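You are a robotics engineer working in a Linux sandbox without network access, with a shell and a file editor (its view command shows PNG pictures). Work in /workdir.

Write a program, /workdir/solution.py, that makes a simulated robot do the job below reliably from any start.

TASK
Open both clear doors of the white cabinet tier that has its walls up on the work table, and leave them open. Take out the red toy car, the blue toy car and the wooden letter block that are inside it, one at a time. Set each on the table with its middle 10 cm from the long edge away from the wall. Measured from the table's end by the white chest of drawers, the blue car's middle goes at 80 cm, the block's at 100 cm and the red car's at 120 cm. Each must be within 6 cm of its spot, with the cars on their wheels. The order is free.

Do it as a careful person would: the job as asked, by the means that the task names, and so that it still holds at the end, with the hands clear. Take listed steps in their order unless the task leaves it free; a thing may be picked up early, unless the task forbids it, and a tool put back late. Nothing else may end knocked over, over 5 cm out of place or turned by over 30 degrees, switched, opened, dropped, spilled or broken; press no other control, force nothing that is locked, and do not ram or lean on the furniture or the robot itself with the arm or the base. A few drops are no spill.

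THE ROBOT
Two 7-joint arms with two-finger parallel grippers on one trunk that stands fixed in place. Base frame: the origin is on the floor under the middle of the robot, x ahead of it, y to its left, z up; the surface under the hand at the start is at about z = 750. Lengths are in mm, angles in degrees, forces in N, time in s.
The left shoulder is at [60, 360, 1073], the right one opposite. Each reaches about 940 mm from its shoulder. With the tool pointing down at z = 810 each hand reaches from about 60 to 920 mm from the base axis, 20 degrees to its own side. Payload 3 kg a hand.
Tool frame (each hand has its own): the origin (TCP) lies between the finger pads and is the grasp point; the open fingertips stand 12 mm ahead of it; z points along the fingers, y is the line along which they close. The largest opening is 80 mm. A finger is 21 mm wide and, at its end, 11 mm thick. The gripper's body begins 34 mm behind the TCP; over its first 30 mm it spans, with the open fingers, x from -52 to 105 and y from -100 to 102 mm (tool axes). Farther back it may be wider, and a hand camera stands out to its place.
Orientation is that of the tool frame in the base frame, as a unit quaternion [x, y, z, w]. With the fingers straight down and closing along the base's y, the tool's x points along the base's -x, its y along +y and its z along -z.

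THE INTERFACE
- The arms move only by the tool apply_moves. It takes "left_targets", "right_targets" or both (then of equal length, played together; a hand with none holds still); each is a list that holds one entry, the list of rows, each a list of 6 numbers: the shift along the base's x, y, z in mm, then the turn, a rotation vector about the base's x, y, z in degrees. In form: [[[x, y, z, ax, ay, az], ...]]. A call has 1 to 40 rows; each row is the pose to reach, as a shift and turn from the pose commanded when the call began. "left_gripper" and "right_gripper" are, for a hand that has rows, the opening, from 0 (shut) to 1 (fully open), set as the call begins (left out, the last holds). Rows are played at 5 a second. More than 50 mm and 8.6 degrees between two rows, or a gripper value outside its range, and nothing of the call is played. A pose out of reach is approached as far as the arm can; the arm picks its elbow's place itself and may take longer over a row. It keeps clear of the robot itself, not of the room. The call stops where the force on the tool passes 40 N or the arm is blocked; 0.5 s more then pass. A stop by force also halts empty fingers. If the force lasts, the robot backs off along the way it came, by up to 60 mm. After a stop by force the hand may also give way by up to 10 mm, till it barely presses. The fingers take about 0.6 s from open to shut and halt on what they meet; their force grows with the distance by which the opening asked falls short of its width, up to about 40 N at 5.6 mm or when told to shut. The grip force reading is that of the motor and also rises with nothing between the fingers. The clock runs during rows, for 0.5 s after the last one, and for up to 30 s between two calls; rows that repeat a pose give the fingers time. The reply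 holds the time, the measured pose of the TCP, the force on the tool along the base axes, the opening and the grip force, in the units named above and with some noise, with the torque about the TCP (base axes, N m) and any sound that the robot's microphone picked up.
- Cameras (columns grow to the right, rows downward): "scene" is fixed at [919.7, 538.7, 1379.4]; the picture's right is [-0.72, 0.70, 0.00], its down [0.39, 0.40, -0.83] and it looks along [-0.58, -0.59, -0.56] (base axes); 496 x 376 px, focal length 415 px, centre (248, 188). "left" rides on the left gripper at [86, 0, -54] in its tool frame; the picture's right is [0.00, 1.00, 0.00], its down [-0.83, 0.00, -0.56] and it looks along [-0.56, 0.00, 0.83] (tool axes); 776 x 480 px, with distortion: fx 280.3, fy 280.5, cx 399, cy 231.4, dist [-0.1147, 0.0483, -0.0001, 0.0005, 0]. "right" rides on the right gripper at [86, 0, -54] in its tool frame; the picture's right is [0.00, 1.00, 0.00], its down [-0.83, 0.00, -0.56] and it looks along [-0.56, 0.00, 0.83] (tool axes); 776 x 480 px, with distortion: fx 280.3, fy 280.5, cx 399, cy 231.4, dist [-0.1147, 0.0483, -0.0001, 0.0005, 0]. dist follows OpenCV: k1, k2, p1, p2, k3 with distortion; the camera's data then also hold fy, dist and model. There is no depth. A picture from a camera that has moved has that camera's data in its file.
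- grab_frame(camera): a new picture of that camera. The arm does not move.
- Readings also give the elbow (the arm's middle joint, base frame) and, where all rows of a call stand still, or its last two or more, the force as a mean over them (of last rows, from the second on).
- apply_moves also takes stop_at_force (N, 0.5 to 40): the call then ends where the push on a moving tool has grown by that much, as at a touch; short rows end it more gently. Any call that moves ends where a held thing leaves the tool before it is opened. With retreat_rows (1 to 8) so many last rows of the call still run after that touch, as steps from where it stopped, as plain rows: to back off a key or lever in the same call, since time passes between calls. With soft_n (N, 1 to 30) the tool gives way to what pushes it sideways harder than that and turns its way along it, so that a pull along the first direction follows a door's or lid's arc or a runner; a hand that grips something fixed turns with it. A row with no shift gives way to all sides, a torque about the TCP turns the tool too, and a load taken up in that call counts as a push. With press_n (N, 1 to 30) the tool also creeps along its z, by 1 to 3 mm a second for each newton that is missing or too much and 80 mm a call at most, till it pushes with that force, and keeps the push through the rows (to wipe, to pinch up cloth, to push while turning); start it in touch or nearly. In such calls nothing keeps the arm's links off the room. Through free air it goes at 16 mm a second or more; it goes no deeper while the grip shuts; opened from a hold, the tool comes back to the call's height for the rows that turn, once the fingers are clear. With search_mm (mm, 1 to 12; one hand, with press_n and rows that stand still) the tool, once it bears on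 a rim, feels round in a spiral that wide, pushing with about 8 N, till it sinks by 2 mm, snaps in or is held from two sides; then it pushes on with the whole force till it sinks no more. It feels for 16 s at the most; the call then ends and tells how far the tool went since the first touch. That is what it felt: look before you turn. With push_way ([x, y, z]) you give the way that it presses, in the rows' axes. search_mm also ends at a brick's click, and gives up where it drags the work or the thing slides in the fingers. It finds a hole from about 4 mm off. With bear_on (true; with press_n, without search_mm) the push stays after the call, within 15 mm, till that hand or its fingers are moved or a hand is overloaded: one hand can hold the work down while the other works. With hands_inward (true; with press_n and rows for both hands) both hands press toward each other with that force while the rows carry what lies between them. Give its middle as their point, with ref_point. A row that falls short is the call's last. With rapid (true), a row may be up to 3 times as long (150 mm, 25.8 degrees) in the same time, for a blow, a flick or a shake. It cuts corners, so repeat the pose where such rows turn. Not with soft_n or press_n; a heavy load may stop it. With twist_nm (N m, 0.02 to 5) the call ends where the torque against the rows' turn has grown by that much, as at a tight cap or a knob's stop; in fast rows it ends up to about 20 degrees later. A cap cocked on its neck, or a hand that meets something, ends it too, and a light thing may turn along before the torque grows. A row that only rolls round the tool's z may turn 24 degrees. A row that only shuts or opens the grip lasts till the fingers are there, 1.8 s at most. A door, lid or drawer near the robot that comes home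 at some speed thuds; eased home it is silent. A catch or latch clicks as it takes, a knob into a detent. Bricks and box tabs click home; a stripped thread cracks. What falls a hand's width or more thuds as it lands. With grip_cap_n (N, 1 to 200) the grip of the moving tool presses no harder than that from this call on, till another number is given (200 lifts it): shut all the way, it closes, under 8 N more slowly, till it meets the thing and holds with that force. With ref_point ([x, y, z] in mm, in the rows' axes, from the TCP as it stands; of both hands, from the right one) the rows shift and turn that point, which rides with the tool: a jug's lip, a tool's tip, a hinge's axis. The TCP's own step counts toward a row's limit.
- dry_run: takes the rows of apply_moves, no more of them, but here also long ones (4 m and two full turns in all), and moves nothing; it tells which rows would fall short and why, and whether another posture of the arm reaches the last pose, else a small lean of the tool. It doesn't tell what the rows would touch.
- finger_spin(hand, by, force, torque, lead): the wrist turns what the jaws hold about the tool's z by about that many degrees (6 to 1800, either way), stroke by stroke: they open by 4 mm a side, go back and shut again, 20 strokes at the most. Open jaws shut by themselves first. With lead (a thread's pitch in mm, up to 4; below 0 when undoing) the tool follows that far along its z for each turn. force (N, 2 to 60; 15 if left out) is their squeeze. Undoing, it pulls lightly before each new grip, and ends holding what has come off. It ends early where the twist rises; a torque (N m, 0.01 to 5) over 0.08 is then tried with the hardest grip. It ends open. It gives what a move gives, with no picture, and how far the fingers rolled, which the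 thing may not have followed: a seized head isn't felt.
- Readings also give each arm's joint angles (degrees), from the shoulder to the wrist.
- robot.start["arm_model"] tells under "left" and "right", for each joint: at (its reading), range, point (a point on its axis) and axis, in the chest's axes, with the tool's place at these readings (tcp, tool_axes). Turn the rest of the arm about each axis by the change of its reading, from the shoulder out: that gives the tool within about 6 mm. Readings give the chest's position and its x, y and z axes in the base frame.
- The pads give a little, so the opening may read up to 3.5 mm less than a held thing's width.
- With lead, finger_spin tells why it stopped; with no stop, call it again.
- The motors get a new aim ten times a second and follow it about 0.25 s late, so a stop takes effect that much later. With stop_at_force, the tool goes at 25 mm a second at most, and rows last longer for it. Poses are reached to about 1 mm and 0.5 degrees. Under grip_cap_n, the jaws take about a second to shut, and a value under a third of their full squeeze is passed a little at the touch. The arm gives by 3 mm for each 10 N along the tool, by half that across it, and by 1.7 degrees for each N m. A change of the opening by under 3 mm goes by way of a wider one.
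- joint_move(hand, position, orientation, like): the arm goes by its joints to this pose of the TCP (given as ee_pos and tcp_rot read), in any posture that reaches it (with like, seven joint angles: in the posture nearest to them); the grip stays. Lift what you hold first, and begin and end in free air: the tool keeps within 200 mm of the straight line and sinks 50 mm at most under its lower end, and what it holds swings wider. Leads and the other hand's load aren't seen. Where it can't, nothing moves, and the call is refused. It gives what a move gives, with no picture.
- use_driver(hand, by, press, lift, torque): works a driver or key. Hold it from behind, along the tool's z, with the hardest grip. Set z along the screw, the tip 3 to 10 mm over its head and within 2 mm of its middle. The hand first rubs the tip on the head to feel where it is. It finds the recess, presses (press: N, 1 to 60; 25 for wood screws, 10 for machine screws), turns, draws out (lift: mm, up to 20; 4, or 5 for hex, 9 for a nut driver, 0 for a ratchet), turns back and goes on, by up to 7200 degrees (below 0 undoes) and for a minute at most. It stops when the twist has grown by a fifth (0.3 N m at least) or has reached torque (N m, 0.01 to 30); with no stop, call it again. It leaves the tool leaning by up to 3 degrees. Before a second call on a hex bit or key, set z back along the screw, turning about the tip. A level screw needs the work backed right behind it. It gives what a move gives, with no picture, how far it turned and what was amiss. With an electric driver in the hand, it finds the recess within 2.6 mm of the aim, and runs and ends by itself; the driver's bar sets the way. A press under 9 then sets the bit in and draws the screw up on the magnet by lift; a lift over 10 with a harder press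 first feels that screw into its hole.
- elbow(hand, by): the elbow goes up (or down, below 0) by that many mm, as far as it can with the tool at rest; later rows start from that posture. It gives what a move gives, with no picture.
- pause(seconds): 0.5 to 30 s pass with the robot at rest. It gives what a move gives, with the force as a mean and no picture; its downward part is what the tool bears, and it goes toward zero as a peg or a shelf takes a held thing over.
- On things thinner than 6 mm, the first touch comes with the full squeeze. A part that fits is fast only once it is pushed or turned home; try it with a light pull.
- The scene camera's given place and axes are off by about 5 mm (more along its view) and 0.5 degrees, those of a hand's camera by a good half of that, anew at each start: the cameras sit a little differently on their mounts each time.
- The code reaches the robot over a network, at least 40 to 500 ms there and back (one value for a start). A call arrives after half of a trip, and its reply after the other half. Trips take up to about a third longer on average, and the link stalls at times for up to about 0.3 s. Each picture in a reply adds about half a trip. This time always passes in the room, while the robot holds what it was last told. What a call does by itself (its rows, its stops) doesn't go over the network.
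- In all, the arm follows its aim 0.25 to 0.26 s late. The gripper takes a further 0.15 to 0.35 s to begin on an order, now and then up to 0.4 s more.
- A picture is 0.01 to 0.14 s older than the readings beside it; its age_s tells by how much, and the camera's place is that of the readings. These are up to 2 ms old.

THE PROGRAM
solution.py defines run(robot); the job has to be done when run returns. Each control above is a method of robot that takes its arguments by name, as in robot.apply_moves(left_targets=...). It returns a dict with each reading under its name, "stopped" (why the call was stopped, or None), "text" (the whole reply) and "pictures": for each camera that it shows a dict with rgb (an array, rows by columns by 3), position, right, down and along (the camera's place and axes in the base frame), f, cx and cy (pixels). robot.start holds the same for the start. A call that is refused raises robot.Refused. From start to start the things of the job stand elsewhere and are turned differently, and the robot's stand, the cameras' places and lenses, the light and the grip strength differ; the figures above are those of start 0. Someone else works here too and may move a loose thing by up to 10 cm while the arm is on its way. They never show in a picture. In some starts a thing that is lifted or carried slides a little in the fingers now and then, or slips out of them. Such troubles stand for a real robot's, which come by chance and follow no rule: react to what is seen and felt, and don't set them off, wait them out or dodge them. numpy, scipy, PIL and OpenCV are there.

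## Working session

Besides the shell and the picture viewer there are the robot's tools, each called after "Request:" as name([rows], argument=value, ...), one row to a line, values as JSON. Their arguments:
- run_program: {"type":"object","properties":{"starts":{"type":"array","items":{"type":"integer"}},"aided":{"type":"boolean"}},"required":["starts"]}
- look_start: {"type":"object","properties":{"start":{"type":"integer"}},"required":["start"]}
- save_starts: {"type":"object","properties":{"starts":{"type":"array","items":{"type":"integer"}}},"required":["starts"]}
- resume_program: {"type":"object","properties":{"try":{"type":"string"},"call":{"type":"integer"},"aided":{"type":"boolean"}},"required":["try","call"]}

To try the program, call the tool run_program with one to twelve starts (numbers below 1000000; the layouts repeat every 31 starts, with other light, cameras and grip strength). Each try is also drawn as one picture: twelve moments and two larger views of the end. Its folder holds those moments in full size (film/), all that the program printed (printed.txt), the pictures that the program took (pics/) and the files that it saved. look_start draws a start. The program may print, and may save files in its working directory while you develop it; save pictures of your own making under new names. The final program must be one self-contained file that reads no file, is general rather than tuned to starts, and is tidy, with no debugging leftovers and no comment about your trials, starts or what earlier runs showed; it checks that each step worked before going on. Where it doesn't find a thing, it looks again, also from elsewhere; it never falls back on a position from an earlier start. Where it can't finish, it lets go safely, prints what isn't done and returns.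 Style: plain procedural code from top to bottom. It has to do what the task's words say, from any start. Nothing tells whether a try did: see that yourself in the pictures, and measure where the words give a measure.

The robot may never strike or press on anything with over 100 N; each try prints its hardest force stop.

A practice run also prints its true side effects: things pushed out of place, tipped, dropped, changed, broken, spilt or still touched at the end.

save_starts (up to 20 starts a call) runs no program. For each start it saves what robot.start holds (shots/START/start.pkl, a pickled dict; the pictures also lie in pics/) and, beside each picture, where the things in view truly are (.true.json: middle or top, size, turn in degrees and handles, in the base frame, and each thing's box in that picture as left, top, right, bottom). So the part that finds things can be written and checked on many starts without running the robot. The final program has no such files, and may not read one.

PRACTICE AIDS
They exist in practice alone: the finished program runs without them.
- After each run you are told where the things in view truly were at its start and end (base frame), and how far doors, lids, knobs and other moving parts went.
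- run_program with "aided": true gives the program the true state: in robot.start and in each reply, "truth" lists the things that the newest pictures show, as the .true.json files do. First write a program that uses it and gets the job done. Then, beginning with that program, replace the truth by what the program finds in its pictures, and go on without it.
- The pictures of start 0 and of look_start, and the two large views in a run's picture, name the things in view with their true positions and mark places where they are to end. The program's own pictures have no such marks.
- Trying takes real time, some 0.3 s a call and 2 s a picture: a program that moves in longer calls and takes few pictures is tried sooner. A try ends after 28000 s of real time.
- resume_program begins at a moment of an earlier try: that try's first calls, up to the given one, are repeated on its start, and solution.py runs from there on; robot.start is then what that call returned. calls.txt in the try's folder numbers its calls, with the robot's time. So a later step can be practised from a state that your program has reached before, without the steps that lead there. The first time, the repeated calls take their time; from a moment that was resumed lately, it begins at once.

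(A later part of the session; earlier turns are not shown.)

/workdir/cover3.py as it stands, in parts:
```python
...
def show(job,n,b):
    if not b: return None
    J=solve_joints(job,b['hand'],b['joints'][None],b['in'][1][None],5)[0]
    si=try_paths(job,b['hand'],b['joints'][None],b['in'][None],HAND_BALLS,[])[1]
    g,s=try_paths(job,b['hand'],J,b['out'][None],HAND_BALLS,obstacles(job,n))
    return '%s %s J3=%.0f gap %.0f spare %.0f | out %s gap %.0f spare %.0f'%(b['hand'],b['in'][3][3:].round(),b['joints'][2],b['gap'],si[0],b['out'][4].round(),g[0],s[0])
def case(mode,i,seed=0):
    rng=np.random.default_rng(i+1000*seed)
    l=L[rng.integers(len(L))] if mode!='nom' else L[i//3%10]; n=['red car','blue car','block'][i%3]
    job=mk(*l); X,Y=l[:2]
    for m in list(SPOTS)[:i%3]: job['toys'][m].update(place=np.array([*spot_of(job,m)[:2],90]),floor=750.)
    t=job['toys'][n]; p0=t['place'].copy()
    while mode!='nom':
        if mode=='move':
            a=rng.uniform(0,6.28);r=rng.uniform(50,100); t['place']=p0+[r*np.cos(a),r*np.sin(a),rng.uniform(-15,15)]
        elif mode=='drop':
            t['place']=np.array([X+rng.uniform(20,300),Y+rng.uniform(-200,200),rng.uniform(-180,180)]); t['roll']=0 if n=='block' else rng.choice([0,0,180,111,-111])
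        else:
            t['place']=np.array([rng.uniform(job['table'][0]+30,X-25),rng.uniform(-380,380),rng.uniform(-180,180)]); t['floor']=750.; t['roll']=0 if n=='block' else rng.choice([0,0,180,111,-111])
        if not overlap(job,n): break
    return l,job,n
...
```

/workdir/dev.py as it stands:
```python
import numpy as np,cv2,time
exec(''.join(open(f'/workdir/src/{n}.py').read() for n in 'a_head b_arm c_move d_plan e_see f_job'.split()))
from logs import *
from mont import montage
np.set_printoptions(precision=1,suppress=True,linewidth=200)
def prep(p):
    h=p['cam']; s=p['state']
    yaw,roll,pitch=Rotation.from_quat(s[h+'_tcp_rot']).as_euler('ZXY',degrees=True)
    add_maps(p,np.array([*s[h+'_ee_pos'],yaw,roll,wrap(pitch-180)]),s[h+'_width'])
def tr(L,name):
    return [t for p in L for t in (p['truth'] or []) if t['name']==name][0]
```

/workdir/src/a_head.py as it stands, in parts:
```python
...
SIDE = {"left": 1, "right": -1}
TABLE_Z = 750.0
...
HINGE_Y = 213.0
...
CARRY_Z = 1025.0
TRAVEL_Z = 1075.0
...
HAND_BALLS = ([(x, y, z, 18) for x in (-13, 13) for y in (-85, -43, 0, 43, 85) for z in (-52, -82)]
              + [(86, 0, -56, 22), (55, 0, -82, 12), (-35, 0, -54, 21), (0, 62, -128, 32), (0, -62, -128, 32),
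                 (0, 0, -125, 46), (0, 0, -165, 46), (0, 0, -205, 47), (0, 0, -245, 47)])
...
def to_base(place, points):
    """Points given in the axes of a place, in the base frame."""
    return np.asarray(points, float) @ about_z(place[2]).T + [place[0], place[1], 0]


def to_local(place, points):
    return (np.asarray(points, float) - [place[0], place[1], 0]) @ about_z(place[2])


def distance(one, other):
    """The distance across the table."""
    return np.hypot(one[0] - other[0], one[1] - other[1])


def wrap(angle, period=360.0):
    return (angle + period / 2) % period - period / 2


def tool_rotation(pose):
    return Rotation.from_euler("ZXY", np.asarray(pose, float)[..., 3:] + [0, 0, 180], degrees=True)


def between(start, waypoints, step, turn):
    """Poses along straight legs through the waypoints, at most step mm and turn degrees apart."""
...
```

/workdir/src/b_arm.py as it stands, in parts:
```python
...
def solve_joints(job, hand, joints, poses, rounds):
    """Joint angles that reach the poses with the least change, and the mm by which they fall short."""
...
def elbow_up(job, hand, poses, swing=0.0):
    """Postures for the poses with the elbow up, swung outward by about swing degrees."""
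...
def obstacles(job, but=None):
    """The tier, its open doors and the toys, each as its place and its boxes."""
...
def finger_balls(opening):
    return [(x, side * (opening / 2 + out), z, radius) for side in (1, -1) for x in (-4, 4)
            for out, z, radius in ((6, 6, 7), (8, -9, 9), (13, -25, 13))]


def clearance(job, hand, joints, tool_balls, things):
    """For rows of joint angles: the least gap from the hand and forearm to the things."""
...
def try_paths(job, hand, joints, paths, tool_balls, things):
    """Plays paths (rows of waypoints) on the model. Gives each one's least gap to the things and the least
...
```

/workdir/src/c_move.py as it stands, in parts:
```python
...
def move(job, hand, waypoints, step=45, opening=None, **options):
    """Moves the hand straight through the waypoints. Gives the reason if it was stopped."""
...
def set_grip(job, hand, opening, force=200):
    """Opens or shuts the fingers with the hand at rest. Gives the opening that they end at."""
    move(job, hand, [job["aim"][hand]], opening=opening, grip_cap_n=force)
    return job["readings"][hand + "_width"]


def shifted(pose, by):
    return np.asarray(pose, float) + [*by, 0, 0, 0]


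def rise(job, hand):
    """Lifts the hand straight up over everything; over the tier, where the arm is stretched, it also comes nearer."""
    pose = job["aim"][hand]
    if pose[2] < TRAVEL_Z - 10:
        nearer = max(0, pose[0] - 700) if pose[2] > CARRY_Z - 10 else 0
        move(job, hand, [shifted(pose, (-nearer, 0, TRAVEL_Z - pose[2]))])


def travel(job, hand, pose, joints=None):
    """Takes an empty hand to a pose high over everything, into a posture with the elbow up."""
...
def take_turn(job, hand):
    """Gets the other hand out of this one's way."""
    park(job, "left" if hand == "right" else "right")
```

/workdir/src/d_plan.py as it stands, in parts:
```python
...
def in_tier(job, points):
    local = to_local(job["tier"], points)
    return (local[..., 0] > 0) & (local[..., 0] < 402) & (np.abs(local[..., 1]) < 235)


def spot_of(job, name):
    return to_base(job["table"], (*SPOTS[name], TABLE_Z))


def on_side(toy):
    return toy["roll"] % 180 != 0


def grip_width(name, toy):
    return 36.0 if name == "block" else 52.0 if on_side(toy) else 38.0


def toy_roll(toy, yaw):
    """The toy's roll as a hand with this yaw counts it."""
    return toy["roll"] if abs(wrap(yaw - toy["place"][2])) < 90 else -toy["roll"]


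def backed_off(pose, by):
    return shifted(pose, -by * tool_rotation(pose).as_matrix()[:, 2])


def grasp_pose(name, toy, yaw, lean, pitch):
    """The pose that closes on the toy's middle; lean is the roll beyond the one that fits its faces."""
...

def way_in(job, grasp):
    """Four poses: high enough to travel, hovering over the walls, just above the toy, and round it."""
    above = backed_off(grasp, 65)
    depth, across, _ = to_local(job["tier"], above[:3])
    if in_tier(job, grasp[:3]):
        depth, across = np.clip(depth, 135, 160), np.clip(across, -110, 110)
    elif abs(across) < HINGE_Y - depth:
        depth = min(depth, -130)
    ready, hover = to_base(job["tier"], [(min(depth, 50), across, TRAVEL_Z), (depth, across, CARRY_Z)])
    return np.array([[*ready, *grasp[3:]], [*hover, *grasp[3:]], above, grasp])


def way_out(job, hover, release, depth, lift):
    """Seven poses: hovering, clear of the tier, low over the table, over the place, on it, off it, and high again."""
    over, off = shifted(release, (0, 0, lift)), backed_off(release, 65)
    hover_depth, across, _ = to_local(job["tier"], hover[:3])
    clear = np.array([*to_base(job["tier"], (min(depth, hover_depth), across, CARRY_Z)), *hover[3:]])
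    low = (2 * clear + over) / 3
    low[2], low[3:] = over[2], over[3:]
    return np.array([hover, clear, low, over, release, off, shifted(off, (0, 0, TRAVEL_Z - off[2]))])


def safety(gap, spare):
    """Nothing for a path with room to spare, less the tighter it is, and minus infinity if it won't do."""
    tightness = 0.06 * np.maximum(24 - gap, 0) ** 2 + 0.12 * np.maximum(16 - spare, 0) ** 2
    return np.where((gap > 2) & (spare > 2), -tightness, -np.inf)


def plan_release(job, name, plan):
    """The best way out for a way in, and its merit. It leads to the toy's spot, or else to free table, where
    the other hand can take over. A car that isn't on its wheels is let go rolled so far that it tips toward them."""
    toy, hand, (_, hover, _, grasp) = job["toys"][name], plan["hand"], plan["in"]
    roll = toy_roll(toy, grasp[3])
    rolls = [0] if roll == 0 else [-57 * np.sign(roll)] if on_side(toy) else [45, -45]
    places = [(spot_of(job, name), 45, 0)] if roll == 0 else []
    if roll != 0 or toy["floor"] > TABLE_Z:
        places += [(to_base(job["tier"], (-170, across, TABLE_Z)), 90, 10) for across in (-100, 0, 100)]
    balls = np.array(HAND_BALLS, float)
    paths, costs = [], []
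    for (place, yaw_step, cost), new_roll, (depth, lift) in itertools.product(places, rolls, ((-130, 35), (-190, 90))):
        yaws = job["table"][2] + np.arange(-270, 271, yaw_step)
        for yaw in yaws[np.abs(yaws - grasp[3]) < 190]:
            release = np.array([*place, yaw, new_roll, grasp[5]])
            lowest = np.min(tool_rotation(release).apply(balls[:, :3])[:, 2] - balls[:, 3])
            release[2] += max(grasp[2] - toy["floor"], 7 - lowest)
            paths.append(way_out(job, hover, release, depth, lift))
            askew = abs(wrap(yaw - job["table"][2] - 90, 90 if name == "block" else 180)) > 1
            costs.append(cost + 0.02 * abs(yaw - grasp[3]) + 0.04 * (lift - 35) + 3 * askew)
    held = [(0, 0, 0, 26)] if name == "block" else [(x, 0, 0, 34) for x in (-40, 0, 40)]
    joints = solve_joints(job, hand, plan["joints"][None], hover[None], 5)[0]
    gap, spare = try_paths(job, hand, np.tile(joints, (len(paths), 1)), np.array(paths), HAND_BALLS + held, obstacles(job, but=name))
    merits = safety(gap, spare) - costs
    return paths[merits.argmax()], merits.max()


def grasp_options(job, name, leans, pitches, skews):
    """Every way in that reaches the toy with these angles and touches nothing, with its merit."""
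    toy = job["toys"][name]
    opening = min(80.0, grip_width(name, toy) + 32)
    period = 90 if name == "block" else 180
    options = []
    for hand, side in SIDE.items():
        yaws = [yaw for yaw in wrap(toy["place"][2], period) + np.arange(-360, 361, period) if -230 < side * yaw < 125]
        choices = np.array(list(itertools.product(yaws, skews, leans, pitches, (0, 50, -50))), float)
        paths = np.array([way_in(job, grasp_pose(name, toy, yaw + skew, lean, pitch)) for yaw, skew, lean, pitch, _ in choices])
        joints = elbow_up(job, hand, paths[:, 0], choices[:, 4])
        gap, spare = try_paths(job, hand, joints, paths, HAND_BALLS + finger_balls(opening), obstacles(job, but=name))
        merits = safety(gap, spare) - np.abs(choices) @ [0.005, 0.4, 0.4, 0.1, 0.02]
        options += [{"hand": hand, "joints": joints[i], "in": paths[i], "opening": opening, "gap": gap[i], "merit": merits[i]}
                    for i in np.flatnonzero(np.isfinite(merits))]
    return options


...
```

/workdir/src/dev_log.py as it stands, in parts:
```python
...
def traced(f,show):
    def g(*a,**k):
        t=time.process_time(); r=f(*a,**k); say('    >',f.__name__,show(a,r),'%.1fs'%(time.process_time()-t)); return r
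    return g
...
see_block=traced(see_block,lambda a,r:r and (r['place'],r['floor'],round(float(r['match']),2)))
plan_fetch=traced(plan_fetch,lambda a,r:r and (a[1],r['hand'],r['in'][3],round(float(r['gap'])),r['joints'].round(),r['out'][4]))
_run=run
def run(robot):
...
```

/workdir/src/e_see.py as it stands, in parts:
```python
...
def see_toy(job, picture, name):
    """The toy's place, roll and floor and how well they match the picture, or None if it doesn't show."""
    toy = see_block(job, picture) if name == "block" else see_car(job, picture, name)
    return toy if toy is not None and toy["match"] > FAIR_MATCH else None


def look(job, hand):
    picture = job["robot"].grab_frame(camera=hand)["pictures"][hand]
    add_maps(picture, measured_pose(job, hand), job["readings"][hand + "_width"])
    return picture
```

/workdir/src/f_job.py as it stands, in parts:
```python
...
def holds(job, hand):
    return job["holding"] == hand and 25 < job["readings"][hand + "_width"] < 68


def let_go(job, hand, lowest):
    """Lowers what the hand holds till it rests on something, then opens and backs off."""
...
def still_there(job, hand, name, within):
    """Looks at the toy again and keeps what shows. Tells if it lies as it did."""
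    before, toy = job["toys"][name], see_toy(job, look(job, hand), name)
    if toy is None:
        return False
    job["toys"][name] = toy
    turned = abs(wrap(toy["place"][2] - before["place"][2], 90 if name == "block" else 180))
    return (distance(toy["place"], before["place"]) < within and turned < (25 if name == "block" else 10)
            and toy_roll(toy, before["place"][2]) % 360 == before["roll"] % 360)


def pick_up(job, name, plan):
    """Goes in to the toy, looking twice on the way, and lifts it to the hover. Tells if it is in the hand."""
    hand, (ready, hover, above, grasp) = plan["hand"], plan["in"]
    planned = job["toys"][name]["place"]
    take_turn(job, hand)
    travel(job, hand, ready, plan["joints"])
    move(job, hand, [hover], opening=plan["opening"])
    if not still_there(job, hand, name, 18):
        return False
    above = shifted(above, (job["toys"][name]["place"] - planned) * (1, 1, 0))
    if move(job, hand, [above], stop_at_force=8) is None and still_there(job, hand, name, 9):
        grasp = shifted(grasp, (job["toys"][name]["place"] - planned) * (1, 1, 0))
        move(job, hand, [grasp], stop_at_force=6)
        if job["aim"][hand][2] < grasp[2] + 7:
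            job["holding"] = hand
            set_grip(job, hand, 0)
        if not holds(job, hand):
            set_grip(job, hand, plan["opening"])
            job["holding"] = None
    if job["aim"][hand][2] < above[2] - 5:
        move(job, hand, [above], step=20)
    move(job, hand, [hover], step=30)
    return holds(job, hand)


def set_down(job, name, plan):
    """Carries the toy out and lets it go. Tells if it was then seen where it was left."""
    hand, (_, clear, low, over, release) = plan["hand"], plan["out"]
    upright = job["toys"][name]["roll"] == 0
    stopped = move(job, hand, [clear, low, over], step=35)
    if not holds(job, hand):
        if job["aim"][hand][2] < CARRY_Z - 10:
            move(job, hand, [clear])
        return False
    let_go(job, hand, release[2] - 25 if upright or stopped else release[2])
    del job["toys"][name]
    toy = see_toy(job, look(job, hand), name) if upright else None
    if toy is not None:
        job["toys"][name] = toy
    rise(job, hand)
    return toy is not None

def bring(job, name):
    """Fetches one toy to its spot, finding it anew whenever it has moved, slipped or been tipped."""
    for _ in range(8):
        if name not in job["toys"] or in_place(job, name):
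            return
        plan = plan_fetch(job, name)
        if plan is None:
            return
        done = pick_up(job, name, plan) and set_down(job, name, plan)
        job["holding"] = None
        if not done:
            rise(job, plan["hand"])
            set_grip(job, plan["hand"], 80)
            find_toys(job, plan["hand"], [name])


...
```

```bash
cd /workdir && python - <<'E'
p='src/d_plan.py'; s=open(p).read()
a=s.index("def way_out"); b=s.index("def safety")
s=s[:a]+'''def way_out(job, start, release, depth, lift):
    """Seven poses: the start, clear of the tier, low over the table, over the place, on it, off it, and high again."""
    over, off = shifted(release, (0, 0, lift)), backed_off(release, 65)
    start_depth, across, _ = to_local(job["tier"], start[:3])
    clear = np.array([*to_base(job["tier"], (min(depth, start_depth), across, start[2])), *start[3:]])
    low = (2 * clear + over) / 3
    low[2:] = over[2:]
    return np.array([start, clear, low, over, release, off, shifted(off, (0, 0, TRAVEL_Z - off[2]))])


'''+s[b:]
s=s.replace("0.06 * np.maximum(24 - gap, 0) ** 2 + 0.12","0.1 * np.maximum(24 - gap, 0) ** 2 + 0.12")
a=s.index("def plan_release"); b=s.index("def grasp_options")
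s=s[:a]+'''def release_poses(job, name, grasp):
    """Where the toy can be let go, each with a cost: on its spot, or on free table, where the other hand can
    take over. A car that isn't on its wheels is let go rolled so far that it tips toward them."""
    toy = job["toys"][name]
    roll = toy_roll(toy, grasp[3])
    rolls = [0] if roll == 0 else [-57 * np.sign(roll)] if on_side(toy) else [45, -45]
    places = [(spot_of(job, name), 45, 0)] if roll == 0 else []
    if roll != 0 or toy["floor"] > TABLE_Z:
        places += [(to_base(job["tier"], (-170, across, TABLE_Z)), 90, 10) for across in (-100, 0, 100)]
    balls = np.array(HAND_BALLS, float)
    for (place, yaw_step, cost), new_roll in itertools.product(places, rolls):
        yaws = job["table"][2] + np.arange(-270, 271, yaw_step)
        for yaw in yaws[np.abs(yaws - grasp[3]) < 190]:
            release = np.array([*place, yaw, new_roll, grasp[5]])
            lowest = np.min(tool_rotation(release).apply(balls[:, :3])[:, 2] - balls[:, 3])
            release[2] += max(grasp[2] - toy["floor"], 7 - lowest)
            askew = abs(wrap(yaw - job["table"][2] - 90, 90 if name == "block" else 180)) > 1
            yield release, cost + 0.02 * abs(yaw - grasp[3]) + 3 * askew


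def plan_release(job, name, plan):
    """The best way out for a way in, and its merit. A toy from the table is carried low if it can be."""
    hand, (_, hover, above, grasp) = plan["hand"], plan["in"]
    routes = [(hover, -130, 35, 5), (hover, -190, 90, 7)]
    if job["toys"][name]["floor"] == TABLE_Z:
        routes += [(above, -130, 35, 0), (above, -130, 75, 1)]
    ways = list(itertools.product(release_poses(job, name, grasp), routes))
    paths = np.array([way_out(job, start, release, depth, lift) for (release, _), (start, depth, lift, _) in ways])
    held = [(0, 0, 0, 26)] if name == "block" else [(x, 0, 0, 34) for x in (-40, 0, 40)]
    joints = solve_joints(job, hand, np.tile(plan["joints"], (len(paths), 1)), paths[:, 0], 8)[0]
    gap, spare = try_paths(job, hand, joints, paths, HAND_BALLS + held, obstacles(job, but=name))
    merits = safety(gap, spare) - [release[1] + route[3] - min(route[3] for route in routes) for release, route in ways]
    return paths[merits.argmax()], merits.max()


'''+s[b:]
s=s.replace('''    routes = [(hover, -130, 35, 5), (hover, -190, 90, 7)]
    if job["toys"][name]["floor"] == TABLE_Z:
        routes += [(above, -130, 35, 0), (above, -130, 75, 1)]
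''','''    routes = [(hover, -130, 35, 0), (hover, -190, 90, 2)]
    if job["toys"][name]["floor"] == TABLE_Z:
        routes = [(above, -130, 35, 0), (above, -130, 75, 1), (hover, -130, 35, 6), (hover, -190, 90, 8)]
''').replace(" - min(route[3] for route in routes)","")
open(p,'w').write(s)

p='src/f_job.py'; s=open(p).read()
a=s.index("def pick_up"); b=s.index("def bring")
s=s[:a]+'''def pick_up(job, name, plan):
    """Goes in to the toy, looking twice on the way, and lifts it. Tells if it is in the hand."""
    hand, (ready, hover, above, grasp) = plan["hand"], plan["in"]
    planned = job["toys"][name]["place"]
    take_turn(job, hand)
    travel(job, hand, ready, plan["joints"])
    move(job, hand, [hover], opening=plan["opening"])
    if not still_there(job, hand, name, 18):
        return False
    above = shifted(above, (job["toys"][name]["place"] - planned) * (1, 1, 0))
    if move(job, hand, [above], stop_at_force=8) is None and still_there(job, hand, name, 12) is not False:
        grasp = shifted(grasp, (job["toys"][name]["place"] - planned) * (1, 1, 0))
        move(job, hand, [grasp], stop_at_force=6)
        if job["aim"][hand][2] < grasp[2] + 7:
            job["holding"] = hand
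            set_grip(job, hand, 0)
        if not holds(job, hand):
            set_grip(job, hand, plan["opening"])
            job["holding"] = None
        move(job, hand, [above], step=20)
    if holds(job, hand):
        move(job, hand, [plan["out"][0]], step=30)
    if not holds(job, hand):
        move(job, hand, [hover], step=30)
    return holds(job, hand)


def set_down(job, name, plan):
    """Carries the toy out and lets it go. Tells if it was then seen where it was left."""
    hand, (_, clear, low, over, release, _, _) = plan["hand"], plan["out"]
    upright = job["toys"][name]["roll"] == 0
    stopped = move(job, hand, [clear, low, over], step=35)
    if not holds(job, hand):
        if job["aim"][hand][2] < CARRY_Z - 10:
            move(job, hand, [clear])
        return False
    let_go(job, hand, release[2] - 25 if upright or stopped else release[2])
    del job["toys"][name]
    toy = see_toy(job, look(job, hand), name) if upright else None
    if toy is not None:
        job["toys"][name] = toy
    rise(job, hand)
    return toy is not None


'''+s[b:]
s=s.replace('''    """Looks at the toy again and keeps what shows. Tells if it lies as it did."""
    before, toy = job["toys"][name], see_toy(job, look(job, hand), name)
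    if toy is None:
        return False
''','''    """Looks at the toy again and keeps what shows. Tells if it lies as it did, or gives None if it doesn't show."""
    before, toy = job["toys"][name], see_toy(job, look(job, hand), name)
    if toy is None:
        return None
''').replace('''    return (distance(toy["place"], before["place"]) < within and turned < (25 if name == "block" else 10)
            and toy_roll''','''    return bool(distance(toy["place"], before["place"]) < within and turned < (25 if name == "block" else 10)
                and toy_roll''')
open(p,'w').write(s)
p='cover3.py'; s=open(p).read()
s=s.replace("b['in'][1][None],5)","b['out'][0][None],8)").replace("| out %s gap","| z%.0f out %s gap").replace("si[0],b['out'][4].round()","si[0],b['out'][0][2],b['out'][4].round()")
s=s.replace("        if mode=='move':","""        if mode=='stage':
            t['place']=np.array([X-170,Y+rng.choice([-100,0,100]),rng.choice([0,90])],float); t['floor']=750.
        elif mode=='move':""")
open(p,'w').write(s)
E
export OMP_NUM_THREADS=1; python cover3.py nom 30 | cut -d' ' -f2- | sed 's/\[.*\] r0//' ; python cover3.py stage 18 0 v
```

```text
(559, 0, 0, 0) red car  left [-90. -10.  10.] J3=-0 gap 24 spare 20 | z1025 out [ 389. -100.  786.  -90.    0.   10.] gap 26 spare 22
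(559, 0, 0, 0) blue car  right [90. 10. 10.] J3=-0 gap 24 spare 20 | z1025 out [389.   0. 786.  90.   0.  10.] gap 25 spare 19
(559, 0, 0, 0) block  left [  0. -10.  10.] J3=-42 gap 47 spare 22 | z1025 out [280.   0. 776.   0.   0.  10.] gap 37 spare 16
(615, 0, 50, 0) red car  left [90.  0. 10.] J3=1 gap 22 spare 13 | z1025 out [330. 200. 784. -45.   0.  10.] gap 58 spare 6
(615, 0, 50, 0) blue car  right [-90.   0.  10.] J3=1 gap 22 spare 13 | z1025 out [ 330. -200.  784.   45.    0.   10.] gap 58 spare 6
(615, 0, 50, 0) block  left [-90. -10. -30.] J3=4 gap 34 spare 16 | z1025 out [ 330.    0.  780. -180.    0.  -30.] gap 34 spare 16
(584, -35, 0, 0) red car  left [-90.   0.   0.] J3=0 gap 13 spare 33 | z1025 out [ 414. -135.  783.  -90.    0.    0.] gap 30 spare 14
(584, -35, 0, 0) blue car  right [-90.   0.  10.] J3=1 gap 29 spare 16 | z1025 out [414. -35. 784.  90.   0.  10.] gap 38 spare 12
(584, -35, 0, 0) block  right [ 0. 10. 10.] J3=-42 gap 47 spare 15 | z1025 out [280.   0. 776.   0.   0.  10.] gap 37 spare 15
(561, -50, 0, -50) red car  right [ 90.   0. -10.] J3=-42 gap 18 spare 18 | z1025 out [280. 150. 784. 135.   0. -10.] gap 45 spare 17
(561, -50, 0, -50) blue car  right [90.  0. 10.] J3=-50 gap 22 spare 41 | z1025 out [391. -50. 784.  90.   0.  10.] gap 31 spare 16
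(561, -50, 0, -50) block  right [ 0.  0. 10.] J3=-45 gap 30 spare 20 | z1025 out [280. -50. 771.   0.   0.  10.] gap 36 spare 13
(584, -94, 0, -50) red car  right [ 90.   0. -10.] J3=1 gap 18 spare 20 | z1025 out [280. 150. 784. 180.   0. -10.] gap 56 spare 20
(584, -94, 0, -50) blue car  right [90.  0. 10.] J3=-50 gap 22 spare 40 | z1025 out [414.   6. 784.  90.   0.  10.] gap 31 spare 17
(584, -94, 0, -50) block  right [ 0.  0. 10.] J3=-45 gap 29 spare 17 | z1025 out [280. -50. 771.   0.   0.  10.] gap 36 spare 13
(584, 19, 0, 0) red car  left [-90.   0.  10.] J3=-49 gap 16 spare 35 | z1025 out [414. -81. 784. -90.   0.  10.] gap 31 spare 22
(584, 19, 0, 0) blue car  right [90.  0.  0.] J3=-47 gap 13 spare 34 | z1025 out [414.  19. 783.  90.   0.   0.] gap 30 spare 15
(584, 19, 0, 0) block  left [-90. -10. -20.] J3=2 gap 39 spare 27 | z1025 out [ 280.    0.  778. -180.    0.  -20.] gap 36 spare 19
(634, 16, 50, 0) red car  left [90.  0. 10.] J3=1 gap 23 spare 15 | z1025 out [464. -84. 784. -90.   0.  10.] gap 38 spare 12
(634, 16, 50, 0) blue car  right [-90.   0.  10.] J3=1 gap 18 spare 12 | z1025 out [ 330. -200.  784.   45.    0.   10.] gap 59 spare 6
(634, 16, 50, 0) block  left [90. 10. 40.] J3=6 gap 16 spare 14 | z1025 out [330.   0. 781. -90.   0.  40.] gap 30 spare 18
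(608, 0, 0, 0) red car  left [90.  0. 10.] J3=1 gap 23 spare 13 | z1025 out [ 438. -100.  784.  -90.    0.   10.] gap 38 spare 9
(608, 0, 0, 0) blue car  right [-90.   0.  10.] J3=1 gap 23 spare 13 | z1025 out [ 438. -100.  784.   90.    0.   10.] gap 38 spare 9
(608, 0, 0, 0) block  left [-90. -10. -30.] J3=4 gap 34 spare 21 | z1025 out [ 280.    0.  780. -180.    0.  -30.] gap 36 spare 21
(584, -26, 0, -50) red car  left [-90.   0.   0.] J3=-47 gap 13 spare 33 | z1025 out [ 414. -126.  783.  -90.    0.    0.] gap 30 spare 18
(584, -26, 0, -50) blue car  right [-90.   0.  10.] J3=1 gap 28 spare 15 | z1025 out [ 414. -126.  784.   90.    0.   10.] gap 38 spare 11
(584, -26, 0, -50) block  left [-90. -10. -20.] J3=3 gap 39 spare 17 | z1025 out [ 280.  -50.  778. -180.    0.  -20.] gap 36 spare 17
(584, -49, 0, 0) red car  left [-90.   0.   0.] J3=0 gap 13 spare 30 | z1025 out [ 414. -149.  783.  -90.    0.    0.] gap 30 spare 14
(584, -49, 0, 0) blue car  right [90. 10. 10.] J3=-0 gap 24 spare 15 | z1025 out [414. -49. 786.  90.   0.  10.] gap 25 spare 17
(584, -49, 0, 0) block  right [ 0. 10. 10.] J3=-42 gap 48 spare 19 | z1025 out [280.   0. 776.   0.   0.  10.] gap 37 spare 16
time 3.805133565266927 5.803221702575684 gap<6 0.0
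0 (584, -26, 0, -50) red car [-170.    0.   90.] r0 right [90.  0. 10.] J3=-1 gap 63 spare 18 | z848 out [280. 150. 784.  90.   0.  10.] gap 66 spare 25
1 (584, -94, 0, -50) blue car [-170.    0.   90.] r0 left [-90.   0.   0.] J3=0 gap 63 spare 15 | z848 out [ 280. -250.  783.  -90.    0.    0.] gap 66 spare 20
2 (584, -26, 0, -50) block [-170. -100.    0.] r0 left [-90.   0.  10.] J3=-0 gap 27 spare 30 | z835 out [280. -50. 771. -90.   0.  10.] gap 47 spare 16
3 (584, -26, 0, -50) red car [-170. -100.    0.] r0 right [ 0.  0. 10.] J3=-0 gap 84 spare 14 | z848 out [280. 150. 784.  90.   0.  10.] gap 86 spare 20
4 (608, 0, 0, 0) blue car [-170.  100.   90.] r0 left [-90.   0.  10.] J3=0 gap 42 spare 14 | z848 out [ 280. -200.  784.  -90.    0.   10.] gap 66 spare 23
5 (634, 16, 50, 0) block [-170.  100.    0.] r0 left [ 0.  0. 20.] J3=1 gap 40 spare 30 | z832 out [330.   0. 771.   0.   0.  20.] gap 35 spare 22
6 (584, -94, 0, -50) red car [-170.    0.   90.] r0 right [90.  0. 10.] J3=52 gap 63 spare 25 | z848 out [280. 150. 784.  90.   0.  10.] gap 66 spare 29
7 (584, -49, 0, 0) blue car [-170.    0.   90.] r0 left [-90.   0.   0.] J3=52 gap 63 spare 18 | z848 out [ 280. -200.  783.  -90.    0.    0.] gap 66 spare 23
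8 (608, 0, 0, 0) block [-170. -100.    0.] r0 left [-90.   0.  10.] J3=-1 gap 28 spare 29 | z835 out [280.   0. 771. -90.   0.  10.] gap 42 spare 12
9 (584, -94, 0, -50) red car [-170.  100.   90.] r0 right [90.  0. 10.] J3=-1 gap 63 spare 20 | z848 out [280. 150. 784.  90.   0.  10.] gap 66 spare 26
10 (608, 0, 0, 0) blue car [-170.  100.    0.] r0 left [ 0.  0. 10.] J3=0 gap 55 spare 17 | z848 out [ 280. -200.  784.  -90.    0.   10.] gap 86 spare 24
11 (615, 0, 50, 0) block [-170. -100.   90.] r0 left [ 0.  0. 10.] J3=-46 gap 27 spare 36 | z835 out [330.   0. 771.   0.   0.  10.] gap 34 spare 20
12 (634, 16, 50, 0) red car [-170. -100.   90.] r0 right [90.  0. 10.] J3=-1 gap 63 spare 16 | z848 out [330. 200. 784.  90.   0.  10.] gap 66 spare 25
13 (584, -26, 0, -50) blue car [-170.  100.   90.] r0 left [-90.   0.  20.] J3=-1 gap 22 spare 26 | z849 out [ 280. -250.  788.  -90.    0.   20.] gap 66 spare 25
14 (615, 0, 50, 0) block [-170.  100.   90.] r0 left [ 0.  0. 10.] J3=-52 gap 27 spare 25 | z835 out [330.   0. 771.   0.   0.  10.] gap 34 spare 22
15 (584, -49, 0, 0) red car [-170.  100.   90.] r0 right [90.  0.  0.] J3=52 gap 63 spare 18 | z848 out [280. 200. 783.  90.   0.   0.] gap 66 spare 23
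16 (584, 19, 0, 0) blue car [-170.    0.   90.] r0 left [-90.   0.  10.] J3=-1 gap 63 spare 18 | z848 out [ 280. -200.  784.  -90.    0.   10.] gap 66 spare 26
17 (608, 0, 0, 0) block [-170.  100.    0.] r0 left [ 0.  0. 10.] J3=-52 gap 49 spare 25 | z835 out [280.   0. 771.   0.   0.  10.] gap 36 spare 18
1.0 time 2.4712156322267322 4.840729475021362 gap<6 0.0
```

```bash
cd /workdir && export OMP_NUM_THREADS=1; python cover3.py move 90; python cover3.py drop 90
```

```text
3 (584, -26, 0, -50) red car [240. 150. -91.] r0 None
4 (608, 0, 0, 0) blue car [  82. -117. -103.] r0 None
10 (608, 0, 0, 0) blue car [ 205.  -22. -101.] r0 None
19 (584, 19, 0, 0) blue car [ 238. -139. -103.] r0 None
28 (634, 16, 50, 0) blue car [244. -89. -79.] r0 None
35 (615, 0, 50, 0) block [ 58.  25. -77.] r0 None
58 (584, 19, 0, 0) blue car [ 226. -153.  -99.] r0 None
70 (634, 16, 50, 0) blue car [ 270. -108.  -98.] r0 None
75 (634, 16, 50, 0) red car [261.  74. -77.] r0 None
0.9 time 3.0702919085820515 7.568215608596802 gap<6 0.09876543209876543
4 (608, 0, 0, 0) blue car [264.  18. 145.] r0 None
5 (634, 16, 50, 0) block [246.   6. -77.] r0 None
6 (584, -94, 0, -50) red car [296.  53.  63.] r111 None
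8 (608, 0, 0, 0) block [296. -73. 104.] r0 None
12 (634, 16, 50, 0) red car [ 285. -124. -115.] r0 None
13 (584, -26, 0, -50) blue car [259. 124. -86.] r-111 None
18 (584, -26, 0, -50) red car [292.  26.  52.] r111 None
28 (634, 16, 50, 0) blue car [ 268.  106. -168.] r-111 None
30 (615, 0, 50, 0) red car [239. 147. -62.] r111 None
31 (584, 19, 0, 0) blue car [294. -79.  33.] r0 None
33 (584, -26, 0, -50) red car [ 77.   6. -93.] r180 None
35 (615, 0, 50, 0) block [148. 174. 161.] r0 None
40 (584, 19, 0, 0) blue car [213. 169.  -9.] r0 None
41 (634, 16, 50, 0) block [ 235. -150.  118.] r0 None
51 (561, -50, 0, -50) red car [ 106.  -98. -100.] r-111 None
54 (561, -50, 0, -50) red car [279. 173.  -9.] r0 None
59 (608, 0, 0, 0) block [ 251. -153.  -44.] r0 None
60 (615, 0, 50, 0) red car [262.  20. 169.] r-111 None
62 (584, -94, 0, -50) block [229. 112. -76.] r0 None
64 (584, 19, 0, 0) blue car [ 260. -166.  175.] r111 None
67 (608, 0, 0, 0) blue car [ 56.   6. -73.] r180 None
75 (634, 16, 50, 0) red car [63. 66. 66.] r0 None
78 (608, 0, 0, 0) red car [276.   7. 121.] r180 None
79 (615, 0, 50, 0) blue car [ 193. -156. -165.] r-111 None
82 (608, 0, 0, 0) blue car [ 259. -113.  173.] r-111 None
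83 (608, 0, 0, 0) block [ 32.  52. -69.] r0 None
84 (634, 16, 50, 0) red car [272. 100. 138.] r111 None
87 (634, 16, 50, 0) red car [218.  22. -90.] r-111 None
0.6888888888888889 time 3.083720842997233 7.3960371017456055 gap<6 0.14516129032258066
```

```bash
cd /workdir && export OMP_NUM_THREADS=1; python cover3.py table 120
```

```text
38 (584, -35, 0, 0) block [ -49. -315.  121.] r0 None
41 (634, 16, 50, 0) block [-106. -300.  118.] r0 None
59 (608, 0, 0, 0) block [ -90. -291.  -44.] r0 None
62 (584, -94, 0, -50) block [-113.  307.  -76.] r0 None
98 (561, -50, 0, -50) block [ -73. -275.  -75.] r0 None
116 (584, -35, 0, 0) block [-68. 382. 162.] r0 None
119 (584, -94, 0, -50) block [-118.  336. -128.] r0 None
0.9416666666666667 time 3.497365407148997 7.138808965682983 gap<6 0.017699115044247787
```

```bash
cd /workdir && cat > diag.py <<'E'
from cover3 import *
def best_static(job,n,N=6000,seed=0):
    rng=np.random.default_rng(seed); toy=job['toys'][n]; period=90 if n=='block' else 180; res=[]
    for hand,side in SIDE.items():
        yaws=[y for y in wrap(toy['place'][2],period)+np.arange(-360,361,period) if -230<side*y<125]
        C=np.c_[rng.choice(yaws,N),rng.uniform(-20,20,N),rng.uniform(-40,40,N),rng.uniform(-50,50,N),rng.uniform(-90,90,N)]
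        G=np.array([grasp_pose(n,toy,y+s,l,p) for y,s,l,p,_ in C])
        J=elbow_up(job,hand,G,C[:,4])
        balls=HAND_BALLS+finger_balls(min(80,grip_width(n,toy)+32))
        g,s=try_paths(job,hand,J,G[:,None],balls,obstacles(job,n))
        ok=(s>2)&(g>2)
        if ok.any():
            i=np.argmax(np.where(ok,np.minimum(g,15)-np.abs(C[:,1:4]).sum(1)*.1,-99)); res.append((hand,ok.sum(),C[i].round(),J[i].round(),round(g[i]),round(s[i])))
    return res
def f(a):
    l,job,n=case(*a); t=job['toys'][n]
    return a,l,n,(t['place']-[l[0],l[1],0]).round(),t['roll'],best_static(job,n)
if __name__=='__main__':
    for r in Pool().map(f,[(sys.argv[1],int(i)) for i in sys.argv[2:]],1): print(*r[:5]); [print('     ',*x) for x in r[5]]
E
export OMP_NUM_THREADS=1; python diag.py move 3 4 10 19 28 35 58 70 75
```

```text
('move', 3) (584, -26, 0, -50) red car [240. 150. -91.] 0
      left 71 [ 89.  -1.  -3.  -6. -41.] [ 30.  76. -28.  42.  22.  66. 102.] 21 8
('move', 4) (608, 0, 0, 0) blue car [  82. -117. -103.] 0
      left 104 [77. -7. 12. 37.  8.] [23. 76. 16. 40. 24. 72. 93.] 16 6
      right 339 [-103.   -2.  -18.    2.  -69.] [ 43.  57. -34.  79.  42.  72. 102.] 19 17
('move', 10) (608, 0, 0, 0) blue car [ 205.  -22. -101.] 0
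      left 4 [79. 19.  7. 49. 30.] [  3.  81.  40.  46.  13.  46. 100.] 7 12
      right 22 [-101.  -11.  -19.   36.  -81.] [ 26.  76. -22.  43.  69.  66. 108.] 7 9
('move', 19) (584, 19, 0, 0) blue car [ 238. -139. -103.] 0
      left 2 [-103.   12.   37.  -44.  -35.] [  26.   84.   17.   36.   44.   20. -123.] 11 2
      right 84 [-103.   -2.    1.    2.  -76.] [ 33.  74. -34.  47.  38.  64. 111.] 29 8
('move', 28) (634, 16, 50, 0) blue car [244. -89. -79.] 0
      right 37 [101.  -6. -23. -20. -64.] [  27.   78.  -21.   42.   50.   42. -105.] 15 8
('move', 35) (615, 0, 50, 0) block [ 58.  25. -77.] 0
      left 479 [103.  -4.  24.   0. -80.] [ 44.  66. -34.  61.  43.  84. 109.] 17 10
      right 356 [13. -2. 12. 21. 42.] [ 12.  71.  32.  53. -14.  79.  19.] 16 19
('move', 58) (584, 19, 0, 0) blue car [ 226. -153.  -99.] 0
      left 5 [ 81.  -3. -39.  41.  -9.] [21. 85. 30. 37. 28. 23. 54.] 10 3
      right 75 [-99.  -2.   1.   2. -76.] [ 35.  70. -34.  57.  39.  61. 103.] 20 16
('move', 70) (634, 16, 50, 0) blue car [ 270. -108.  -98.] 0
('move', 75) (634, 16, 50, 0) red car [261.  74. -77.] 0
      left 33 [103.   4. -19.  32. -36.] [20. 76. -6. 44. 42. 31. 90.] 13 10
```

```bash
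cd /workdir && cat > diag2.py <<'E'
from cover3 import *
def walk(job,hand,J,path,balls,things):
    out=[]
    for leg in range(1,len(path)):
        gm=99;sm=99;sh=0
        lim=np.array(job['arms'][hand]['range'],float); lim[3,0],lim[5,0]=34,12
        for p in between(path[leg-1],[path[leg]],30,25):
            J,short=solve_joints(job,hand,J,p[None],3)
            gm=min(gm,clearance(job,hand,J,balls,things)[0]); l=np.minimum(J[0]-lim[:,0],lim[:,1]-J[0])
            if l.min()<sm: sm=l.min(); k=l.argmin()+1
            sh=max(sh,short[0])
        out.append('gap %.0f spare %.0f(J%d) short %.0f J=%s'%(gm,sm,k,sh,J[0].round()))
    return out
if __name__=='__main__':
    l,job,n=case(sys.argv[1],int(sys.argv[2])); toy=job['toys'][n]; hand=sys.argv[3]; y,lean,pitch,sw=map(float,sys.argv[4:8])
    path=way_in(job,grasp_pose(n,toy,y,lean,pitch)); print(path)
    J=elbow_up(job,hand,path[:1],sw); print(J)
    print(*walk(job,hand,J,path,HAND_BALLS+finger_balls(70),obstacles(job,n)),sep='\n')
E
export OMP_NUM_THREADS=1; python diag2.py move 3 left 89 0 -10 -50;python diag2.py move 3 left 89 0 0 -50; python diag2.py move 19 right -103 0 0 -50;  python diag2.py move 4 right -103 -20 0 -50; python diag2.py move 35 right 13 10 20 50;
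```

```text
[[ 634.    84.  1075.    89.     0.   -10. ]
 [ 744.    84.  1025.    89.     0.   -10. ]
 [ 824.3  112.6  861.5   89.     0.   -10. ]
 [ 824.5  123.9  797.4   89.     0.   -10. ]]
[[ 68.1  25.1 -48.   92.8   9.4  73.8 108.4]]
gap 84 spare 13(J7) short 0 J=[ 49.  48. -41.  63.  20.  81. 103.]
gap 42 spare -17(J4) short 10 J=[ 25.  83. -32.  17.  23.  86. 107.]
gap 15 spare -19(J4) short 11 J=[ 27.  81. -26.  29.  17.  75. 106.]
[[ 634.    84.  1075.    89.     0.     0. ]
 [ 744.    84.  1025.    89.     0.     0. ]
 [ 824.5  123.9  861.    89.     0.     0. ]
 [ 824.5  123.9  796.    89.     0.     0. ]]
[[ 66.   21.1 -46.5  97.2  16.3  68.7 104.4]]
gap 85 spare 17(J7) short 0 J=[ 48.  44. -40.  69.  28.  76.  98.]
gap 25 spare 8(J4) short 0 J=[ 31.  71. -33.  42.  33.  74.  97.]
gap 18 spare 3(J4) short 0 J=[ 29.  78. -32.  37.  34.  70.  98.]
[[ 634.   -91.  1075.  -103.     0.     0. ]
 [ 744.   -91.  1025.  -103.     0.     0. ]
 [ 821.8 -119.8  861.  -103.     0.     0. ]
 [ 821.8 -119.8  796.  -103.     0.     0. ]]
[[ 65.8  20.4 -46.6  98.   15.8  68.4 118. ]]
gap 85 spare 3(J7) short 0 J=[ 48.  44. -40.  70.  27.  75. 112.]
gap 37 spare 8(J7) short 0 J=[ 31.  70. -33.  43.  33.  73. 111.]
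gap 29 spare 5(J4) short 0 J=[ 30.  77. -32.  39.  34.  69. 112.]
[[ 658.  -110.  1075.  -103.   -20.     0. ]
 [ 743.  -110.  1025.  -103.   -20.     0. ]
 [ 712.1 -121.9  862.2 -103.   -20.     0. ]
 [ 690.4 -116.9  801.1 -103.   -20.     0. ]]
[[ 47.3  36.4 -41.4  72.1  30.5  98.6 110.5]]
gap 93 spare -3(J4) short 7 J=[ 27.  62. -33.  31.  37. 110. 115.]
gap 21 spare 6(J4) short 0 J=[ 39.  57. -35.  68.  38.  84. 105.]
gap 22 spare 15(J7) short 0 J=[ 42.  59. -34.  74.  40.  76. 103.]
[[ 665.    19.7 1075.    13.    10.    20. ]
 [ 750.    19.7 1025.    13.    10.    20. ]
 [ 696.6   19.7  851.3   13.    10.    20. ]
 [ 672.6   25.1  791.1   13.    10.    20. ]]
[[ 18.5  61.4  35.4  24.7 -13.9 113.   22.4]]
gap 72 spare -9(J4) short 74 J=[ 19.  65.  25.  25.  -8. 109.  19.]
gap 2 spare -9(J4) short 54 J=[20. 71. 19. 38. -3. 90. 15.]
gap 13 spare 11(J4) short 0 J=[19. 68. 19. 53. -3. 77. 15.]
```

```bash
cd /workdir && cat > diag3.py <<'E'
from diag2 import *
l,job,n=case(sys.argv[1],int(sys.argv[2]))
O=grasp_options(job,n,(-10,0,10),range(-30,31,10),(0,))
print(len(O))
for o in sorted(O,key=lambda o:-o['merit'])[:3]:
    out,m=plan_release(job,n,o); print(o['hand'],o['in'][3],o['joints'],o['gap'],o['merit'],m)
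    J=solve_joints(job,o['hand'],o['joints'][None],out[:1],8)[0]
    print(out); print(*walk(job,o['hand'],J,out,HAND_BALLS,obstacles(job,n)),sep='\n')
E
export OMP_NUM_THREADS=1; python diag3.py move 3;  python diag3.py move 19
```

```text
5
left [824.5 123.9 797.4  89.4 -10.    0. ] [ 71.3  15.2 -48.3 106.8   8.9  54.1 109.6] 22.631858825683594 -10.902333150985672 -inf
[[ 744.    84.  1025.    89.4  -10.     0. ]
 [ 454.    84.  1025.    89.4  -10.     0. ]
 [ 396.   106.   819.4  -90.     0.     0. ]
 [ 280.   150.   819.4  -90.     0.     0. ]
 [ 280.   150.   784.4  -90.     0.     0. ]
 [ 280.   150.   849.4  -90.     0.     0. ]
 [ 280.   150.  1075.   -90.     0.     0. ]]
gap 73 spare -27(J7) short 0 J=[ 89. -18. -51. 140. -28.  47. 146.]
gap 70 spare -4(J7) short 0 J=[ 138.  -38. -111.  146.  -66.   39.   -8.]
gap 93 spare 8(J4) short 0 J=[121. -28. -97. 166. -71.  29.   2.]
gap 99 spare 10(J4) short 0 J=[ 139.  -28. -117.  162.  -82.   25.   10.]
gap 99 spare 5(J4) short 0 J=[105. -28. -78. 169. -59.  32.  -7.]
gap 99 spare 5(J4) short 0 J=[ 91. -60. -40. 156. -35.  80. -14.]
left [824.5 123.9 796.   89.4   0.    0. ] [ 66.   21.1 -46.5  97.2  16.3  68.7 104.8] 18.15146255493164 -25.280423720914733 -inf
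[[ 744.    84.  1025.    89.4    0.     0. ]
 [ 454.    84.  1025.    89.4    0.     0. ]
 [ 396.   106.   818.   -90.     0.     0. ]
 [ 280.   150.   818.   -90.     0.     0. ]
 [ 280.   150.   783.   -90.     0.     0. ]
 [ 280.   150.   848.   -90.     0.     0. ]
 [ 280.   150.  1075.   -90.     0.     0. ]]
gap 88 spare -15(J7) short 0 J=[ 87. -13. -51. 135. -13.  54. 134.]
gap 73 spare 7(J7) short 3 J=[ 84.  16. -41. 150.  31.  20. -75.]
gap 99 spare -3(J6) short 1 J=[100.  -3. -60. 172. -14.   9. -37.]
gap 99 spare -7(J6) short 7 J=[ 80.  11. -22. 166.  54.   5. -85.]
gap 99 spare -5(J6) short 12 J=[ 91. -15. -59. 171. -39.  21. -20.]
gap 99 spare 3(J4) short 0 J=[ 82. -55. -33. 157. -28.  75. -21.]
left [824.5 123.9 799.   89.4 -10.   10. ] [ 68.   12.3 -45.9 110.2  18.7  49.3 101.5] 3.7909927368164062 -47.28725515106185 -inf
[[ 744.    84.  1025.    89.4  -10.    10. ]
 [ 454.    84.  1025.    89.4  -10.    10. ]
 [ 396.   106.   821.   -90.     0.    10. ]
 [ 280.   150.   821.   -90.     0.    10. ]
 [ 280.   150.   786.   -90.     0.    10. ]
 [ 280.   138.7  850.1  -90.     0.    10. ]
 [ 280.   138.7 1075.   -90.     0.    10. ]]
gap 72 spare -17(J7) short 0 J=[ 79. -19. -45. 145. -18.  36. 136.]
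gap 65 spare 10(J7) short 0 J=[ 150.  -30. -116.  143.  -55.   44.  -10.]
gap 99 spare 10(J4) short 0 J=[127. -17. -92. 164. -52.  32.  -6.]
gap 99 spare 10(J1) short 1 J=[ 154.  -18. -121.  162.  -61.   28.    2.]
gap 99 spare 9(J4) short 6 J=[110. -18. -71. 164. -44.  37. -10.]
gap 99 spare 10(J4) short 0 J=[ 96. -51. -39. 150. -33.  85. -12.]
1
right [ 821.8 -119.8  797.4 -103.2    0.    10. ] [ 64.2  15.9 -45.1 104.   22.4  60.8 113.6] 14.7196044921875 -24.554597358658043 -inf
[[ 744.   -91.  1025.  -103.2    0.    10. ]
 [ 454.   -91.  1025.  -103.2    0.    10. ]
 [ 396.  -127.3  819.4 -270.     0.    10. ]
 [ 280.  -200.   819.4 -270.     0.    10. ]
 [ 280.  -200.   784.4 -270.     0.    10. ]
 [ 280.  -188.7  848.5 -270.     0.    10. ]
 [ 280.  -188.7 1075.  -270.     0.    10. ]]
gap 85 spare -23(J7) short 0 J=[ 79. -17. -46. 141.  -8.  44. 142.]
gap 64 spare -196(J7) short 0 J=[ 60.  11. -23. 150.  -8.  26. 315.]
gap 99 spare -215(J7) short 0 J=[ 61.  -6. -29. 173. -33.  21. 334.]
gap 99 spare -216(J7) short 0 J=[ 62.   6. -28. 171. -32.  11. 335.]
gap 99 spare -216(J7) short 0 J=[ 62. -14. -28. 172. -31.  29. 334.]
gap 99 spare -214(J7) short 0 J=[ 64. -49. -18. 157. -20.  80. 328.]
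```

```bash
cd /workdir && python - <<'E'
p='src/d_plan.py'; s=open(p).read()
s=s.replace('''    clear = np.array([*to_base(job["tier"], (min(depth, start_depth), across, start[2])), *start[3:]])
''','''    clear = np.array([*to_base(job["tier"], (min(depth, start_depth), across, start[2])), *(start[3:] + over[3:]) / 2])
''')
a=s.index("def way_in"); b=s.index("def way_out")
s=s[:a]+'''def way_in(job, grasp, early):
    """Four poses: high enough to travel, hovering over the walls, just above the toy, and round it.
    The first two already have the share early of the grasp's lean."""
    above = backed_off(grasp, 65)
    depth, across, _ = to_local(job["tier"], above[:3])
    if in_tier(job, grasp[:3]):
        depth, across = np.clip(depth, 135, 160), np.clip(across, -110, 110)
    elif abs(across) < HINGE_Y - depth:
        depth = min(depth, -130)
    ready, hover = to_base(job["tier"], [(min(depth, 50), across, TRAVEL_Z), (depth, across, CARRY_Z)])
    angles = grasp[3:] * (1, early, early)
    return np.array([[*ready, *angles], [*hover, *angles], above, grasp])


'''+s[b:]
a=s.index("def grasp_options")
s=s[:a]+'''def grasp_options(job, name, variants):
    """The ways in that reach the toy and touch nothing, best first.
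    Variants are rows of skew, lean, pitch, the elbow's swing and the early share of the lean."""
    toy = job["toys"][name]
    opening = min(80.0, grip_width(name, toy) + 32)
    period = 90 if name == "block" else 180
    options = []
    for hand, side in SIDE.items():
        yaws = [yaw for yaw in wrap(toy["place"][2], period) + np.arange(-360, 361, period) if -230 < side * yaw < 125]
        choices = np.array([(yaw, *variant) for yaw in yaws for variant in variants])
        paths = np.array([way_in(job, grasp_pose(name, toy, yaw + skew, lean, pitch), early)
                          for yaw, skew, lean, pitch, _, early in choices])
        joints = elbow_up(job, hand, paths[:, 0], choices[:, 4])
        gap, spare = try_paths(job, hand, joints, paths, HAND_BALLS + finger_balls(opening), obstacles(job, but=name))
        merits = safety(gap, spare) - np.abs(choices) @ [0.005, 0.4, 0.4, 0.1, 0.02, 0]
        options += [{"hand": hand, "joints": joints[i], "in": paths[i], "opening": opening, "gap": gap[i], "merit": merits[i]}
                    for i in np.flatnonzero(np.isfinite(merits))]
    return sorted(options, key=lambda option: -option["merit"])


def plan_fetch(job, name):
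    """The hand, posture, way in and way out that keep clearest with the least lean, or None.
    Plain grasps are tried first, then more and more slanted ones."""
    plain = list(itertools.product([0], (-10, 0, 10), range(-30, 31, 10), (0, 50, -50), [1]))
    scatter = np.random.default_rng(0).uniform((-1, -1, -1, -90, 0), (1, 1, 1, 90, 1), (3, 700, 5))
    best, best_merit = None, -np.inf
    for variants in [plain, *scatter * [[(8, 22, 30, 1, 1)], [(14, 32, 40, 1, 1)], [(20, 40, 48, 1, 1)]]]:
        for plan in grasp_options(job, name, variants)[:15]:
            if plan["merit"] > best_merit:
                plan["out"], merit = plan_release(job, name, plan)
                if plan["merit"] + merit > best_merit:
                    best, best_merit = plan, plan["merit"] + merit
        if best_merit > -32:
            break
    return best


'''
open(p,'w').write(s)
E
export OMP_NUM_THREADS=1; python cover3.py move 90; python cover3.py drop 60
```

```text
70 (634, 16, 50, 0) blue car [ 270. -108.  -98.] r0 None
0.9888888888888889 time 6.248812384075588 23.03210759162903 gap<6 0.011235955056179775
Still running in the background as job /tmp/bash_jobs.1000/7f6bcd87e7ff (pid 3371).
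```

```bash
cd /workdir && python - <<'E'
p='src/dev_log.py'; s=open(p).read()
a=s.index("plan_fetch=traced"); b=s.index("_run=run")
s=s[:a]+'''def predict(job,r):
    J=r['joints'][None]; out=[]
    for path in (r['in'],np.vstack([r['in'][3:],r['in'][2:3],r['out'][:5]])):
        for p in between(path[0],path[1:],30,25): J=solve_joints(job,r['hand'],J,p[None],3)[0]
        out.append(J[0].round())
    return out
plan_fetch=traced(plan_fetch,lambda a,r:r and (a[1],r['hand'],r['in'][3],round(float(r['gap'])),r['joints'].round(),r['out'][4],'pred',*predict(a[0],r)))
'''+s[b:]
open(p,'w').write(s)
E
sleep 120; cat /tmp/bash_jobs.1000/7f6bcd87e7ff/stdout
```

```text
70 (634, 16, 50, 0) blue car [ 270. -108.  -98.] r0 None
0.9888888888888889 time 6.248812384075588 23.03210759162903 gap<6 0.011235955056179775
6 (584, -94, 0, -50) red car [296.  53.  63.] r111 None
8 (608, 0, 0, 0) block [296. -73. 104.] r0 None
12 (634, 16, 50, 0) red car [ 285. -124. -115.] r0 None
13 (584, -26, 0, -50) blue car [259. 124. -86.] r-111 None
15 (584, -49, 0, 0) red car [256.  22. 159.] r-111 None
18 (584, -26, 0, -50) red car [292.  26.  52.] r111 None
28 (634, 16, 50, 0) blue car [ 268.  106. -168.] r-111 None
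40 (584, 19, 0, 0) blue car [213. 169.  -9.] r0 None
51 (561, -50, 0, -50) red car [ 106.  -98. -100.] r-111 None
54 (561, -50, 0, -50) red car [279. 173.  -9.] r0 None
0.8333333333333334 time 12.08176809946696 31.116963863372803 gap<6 0.08
```

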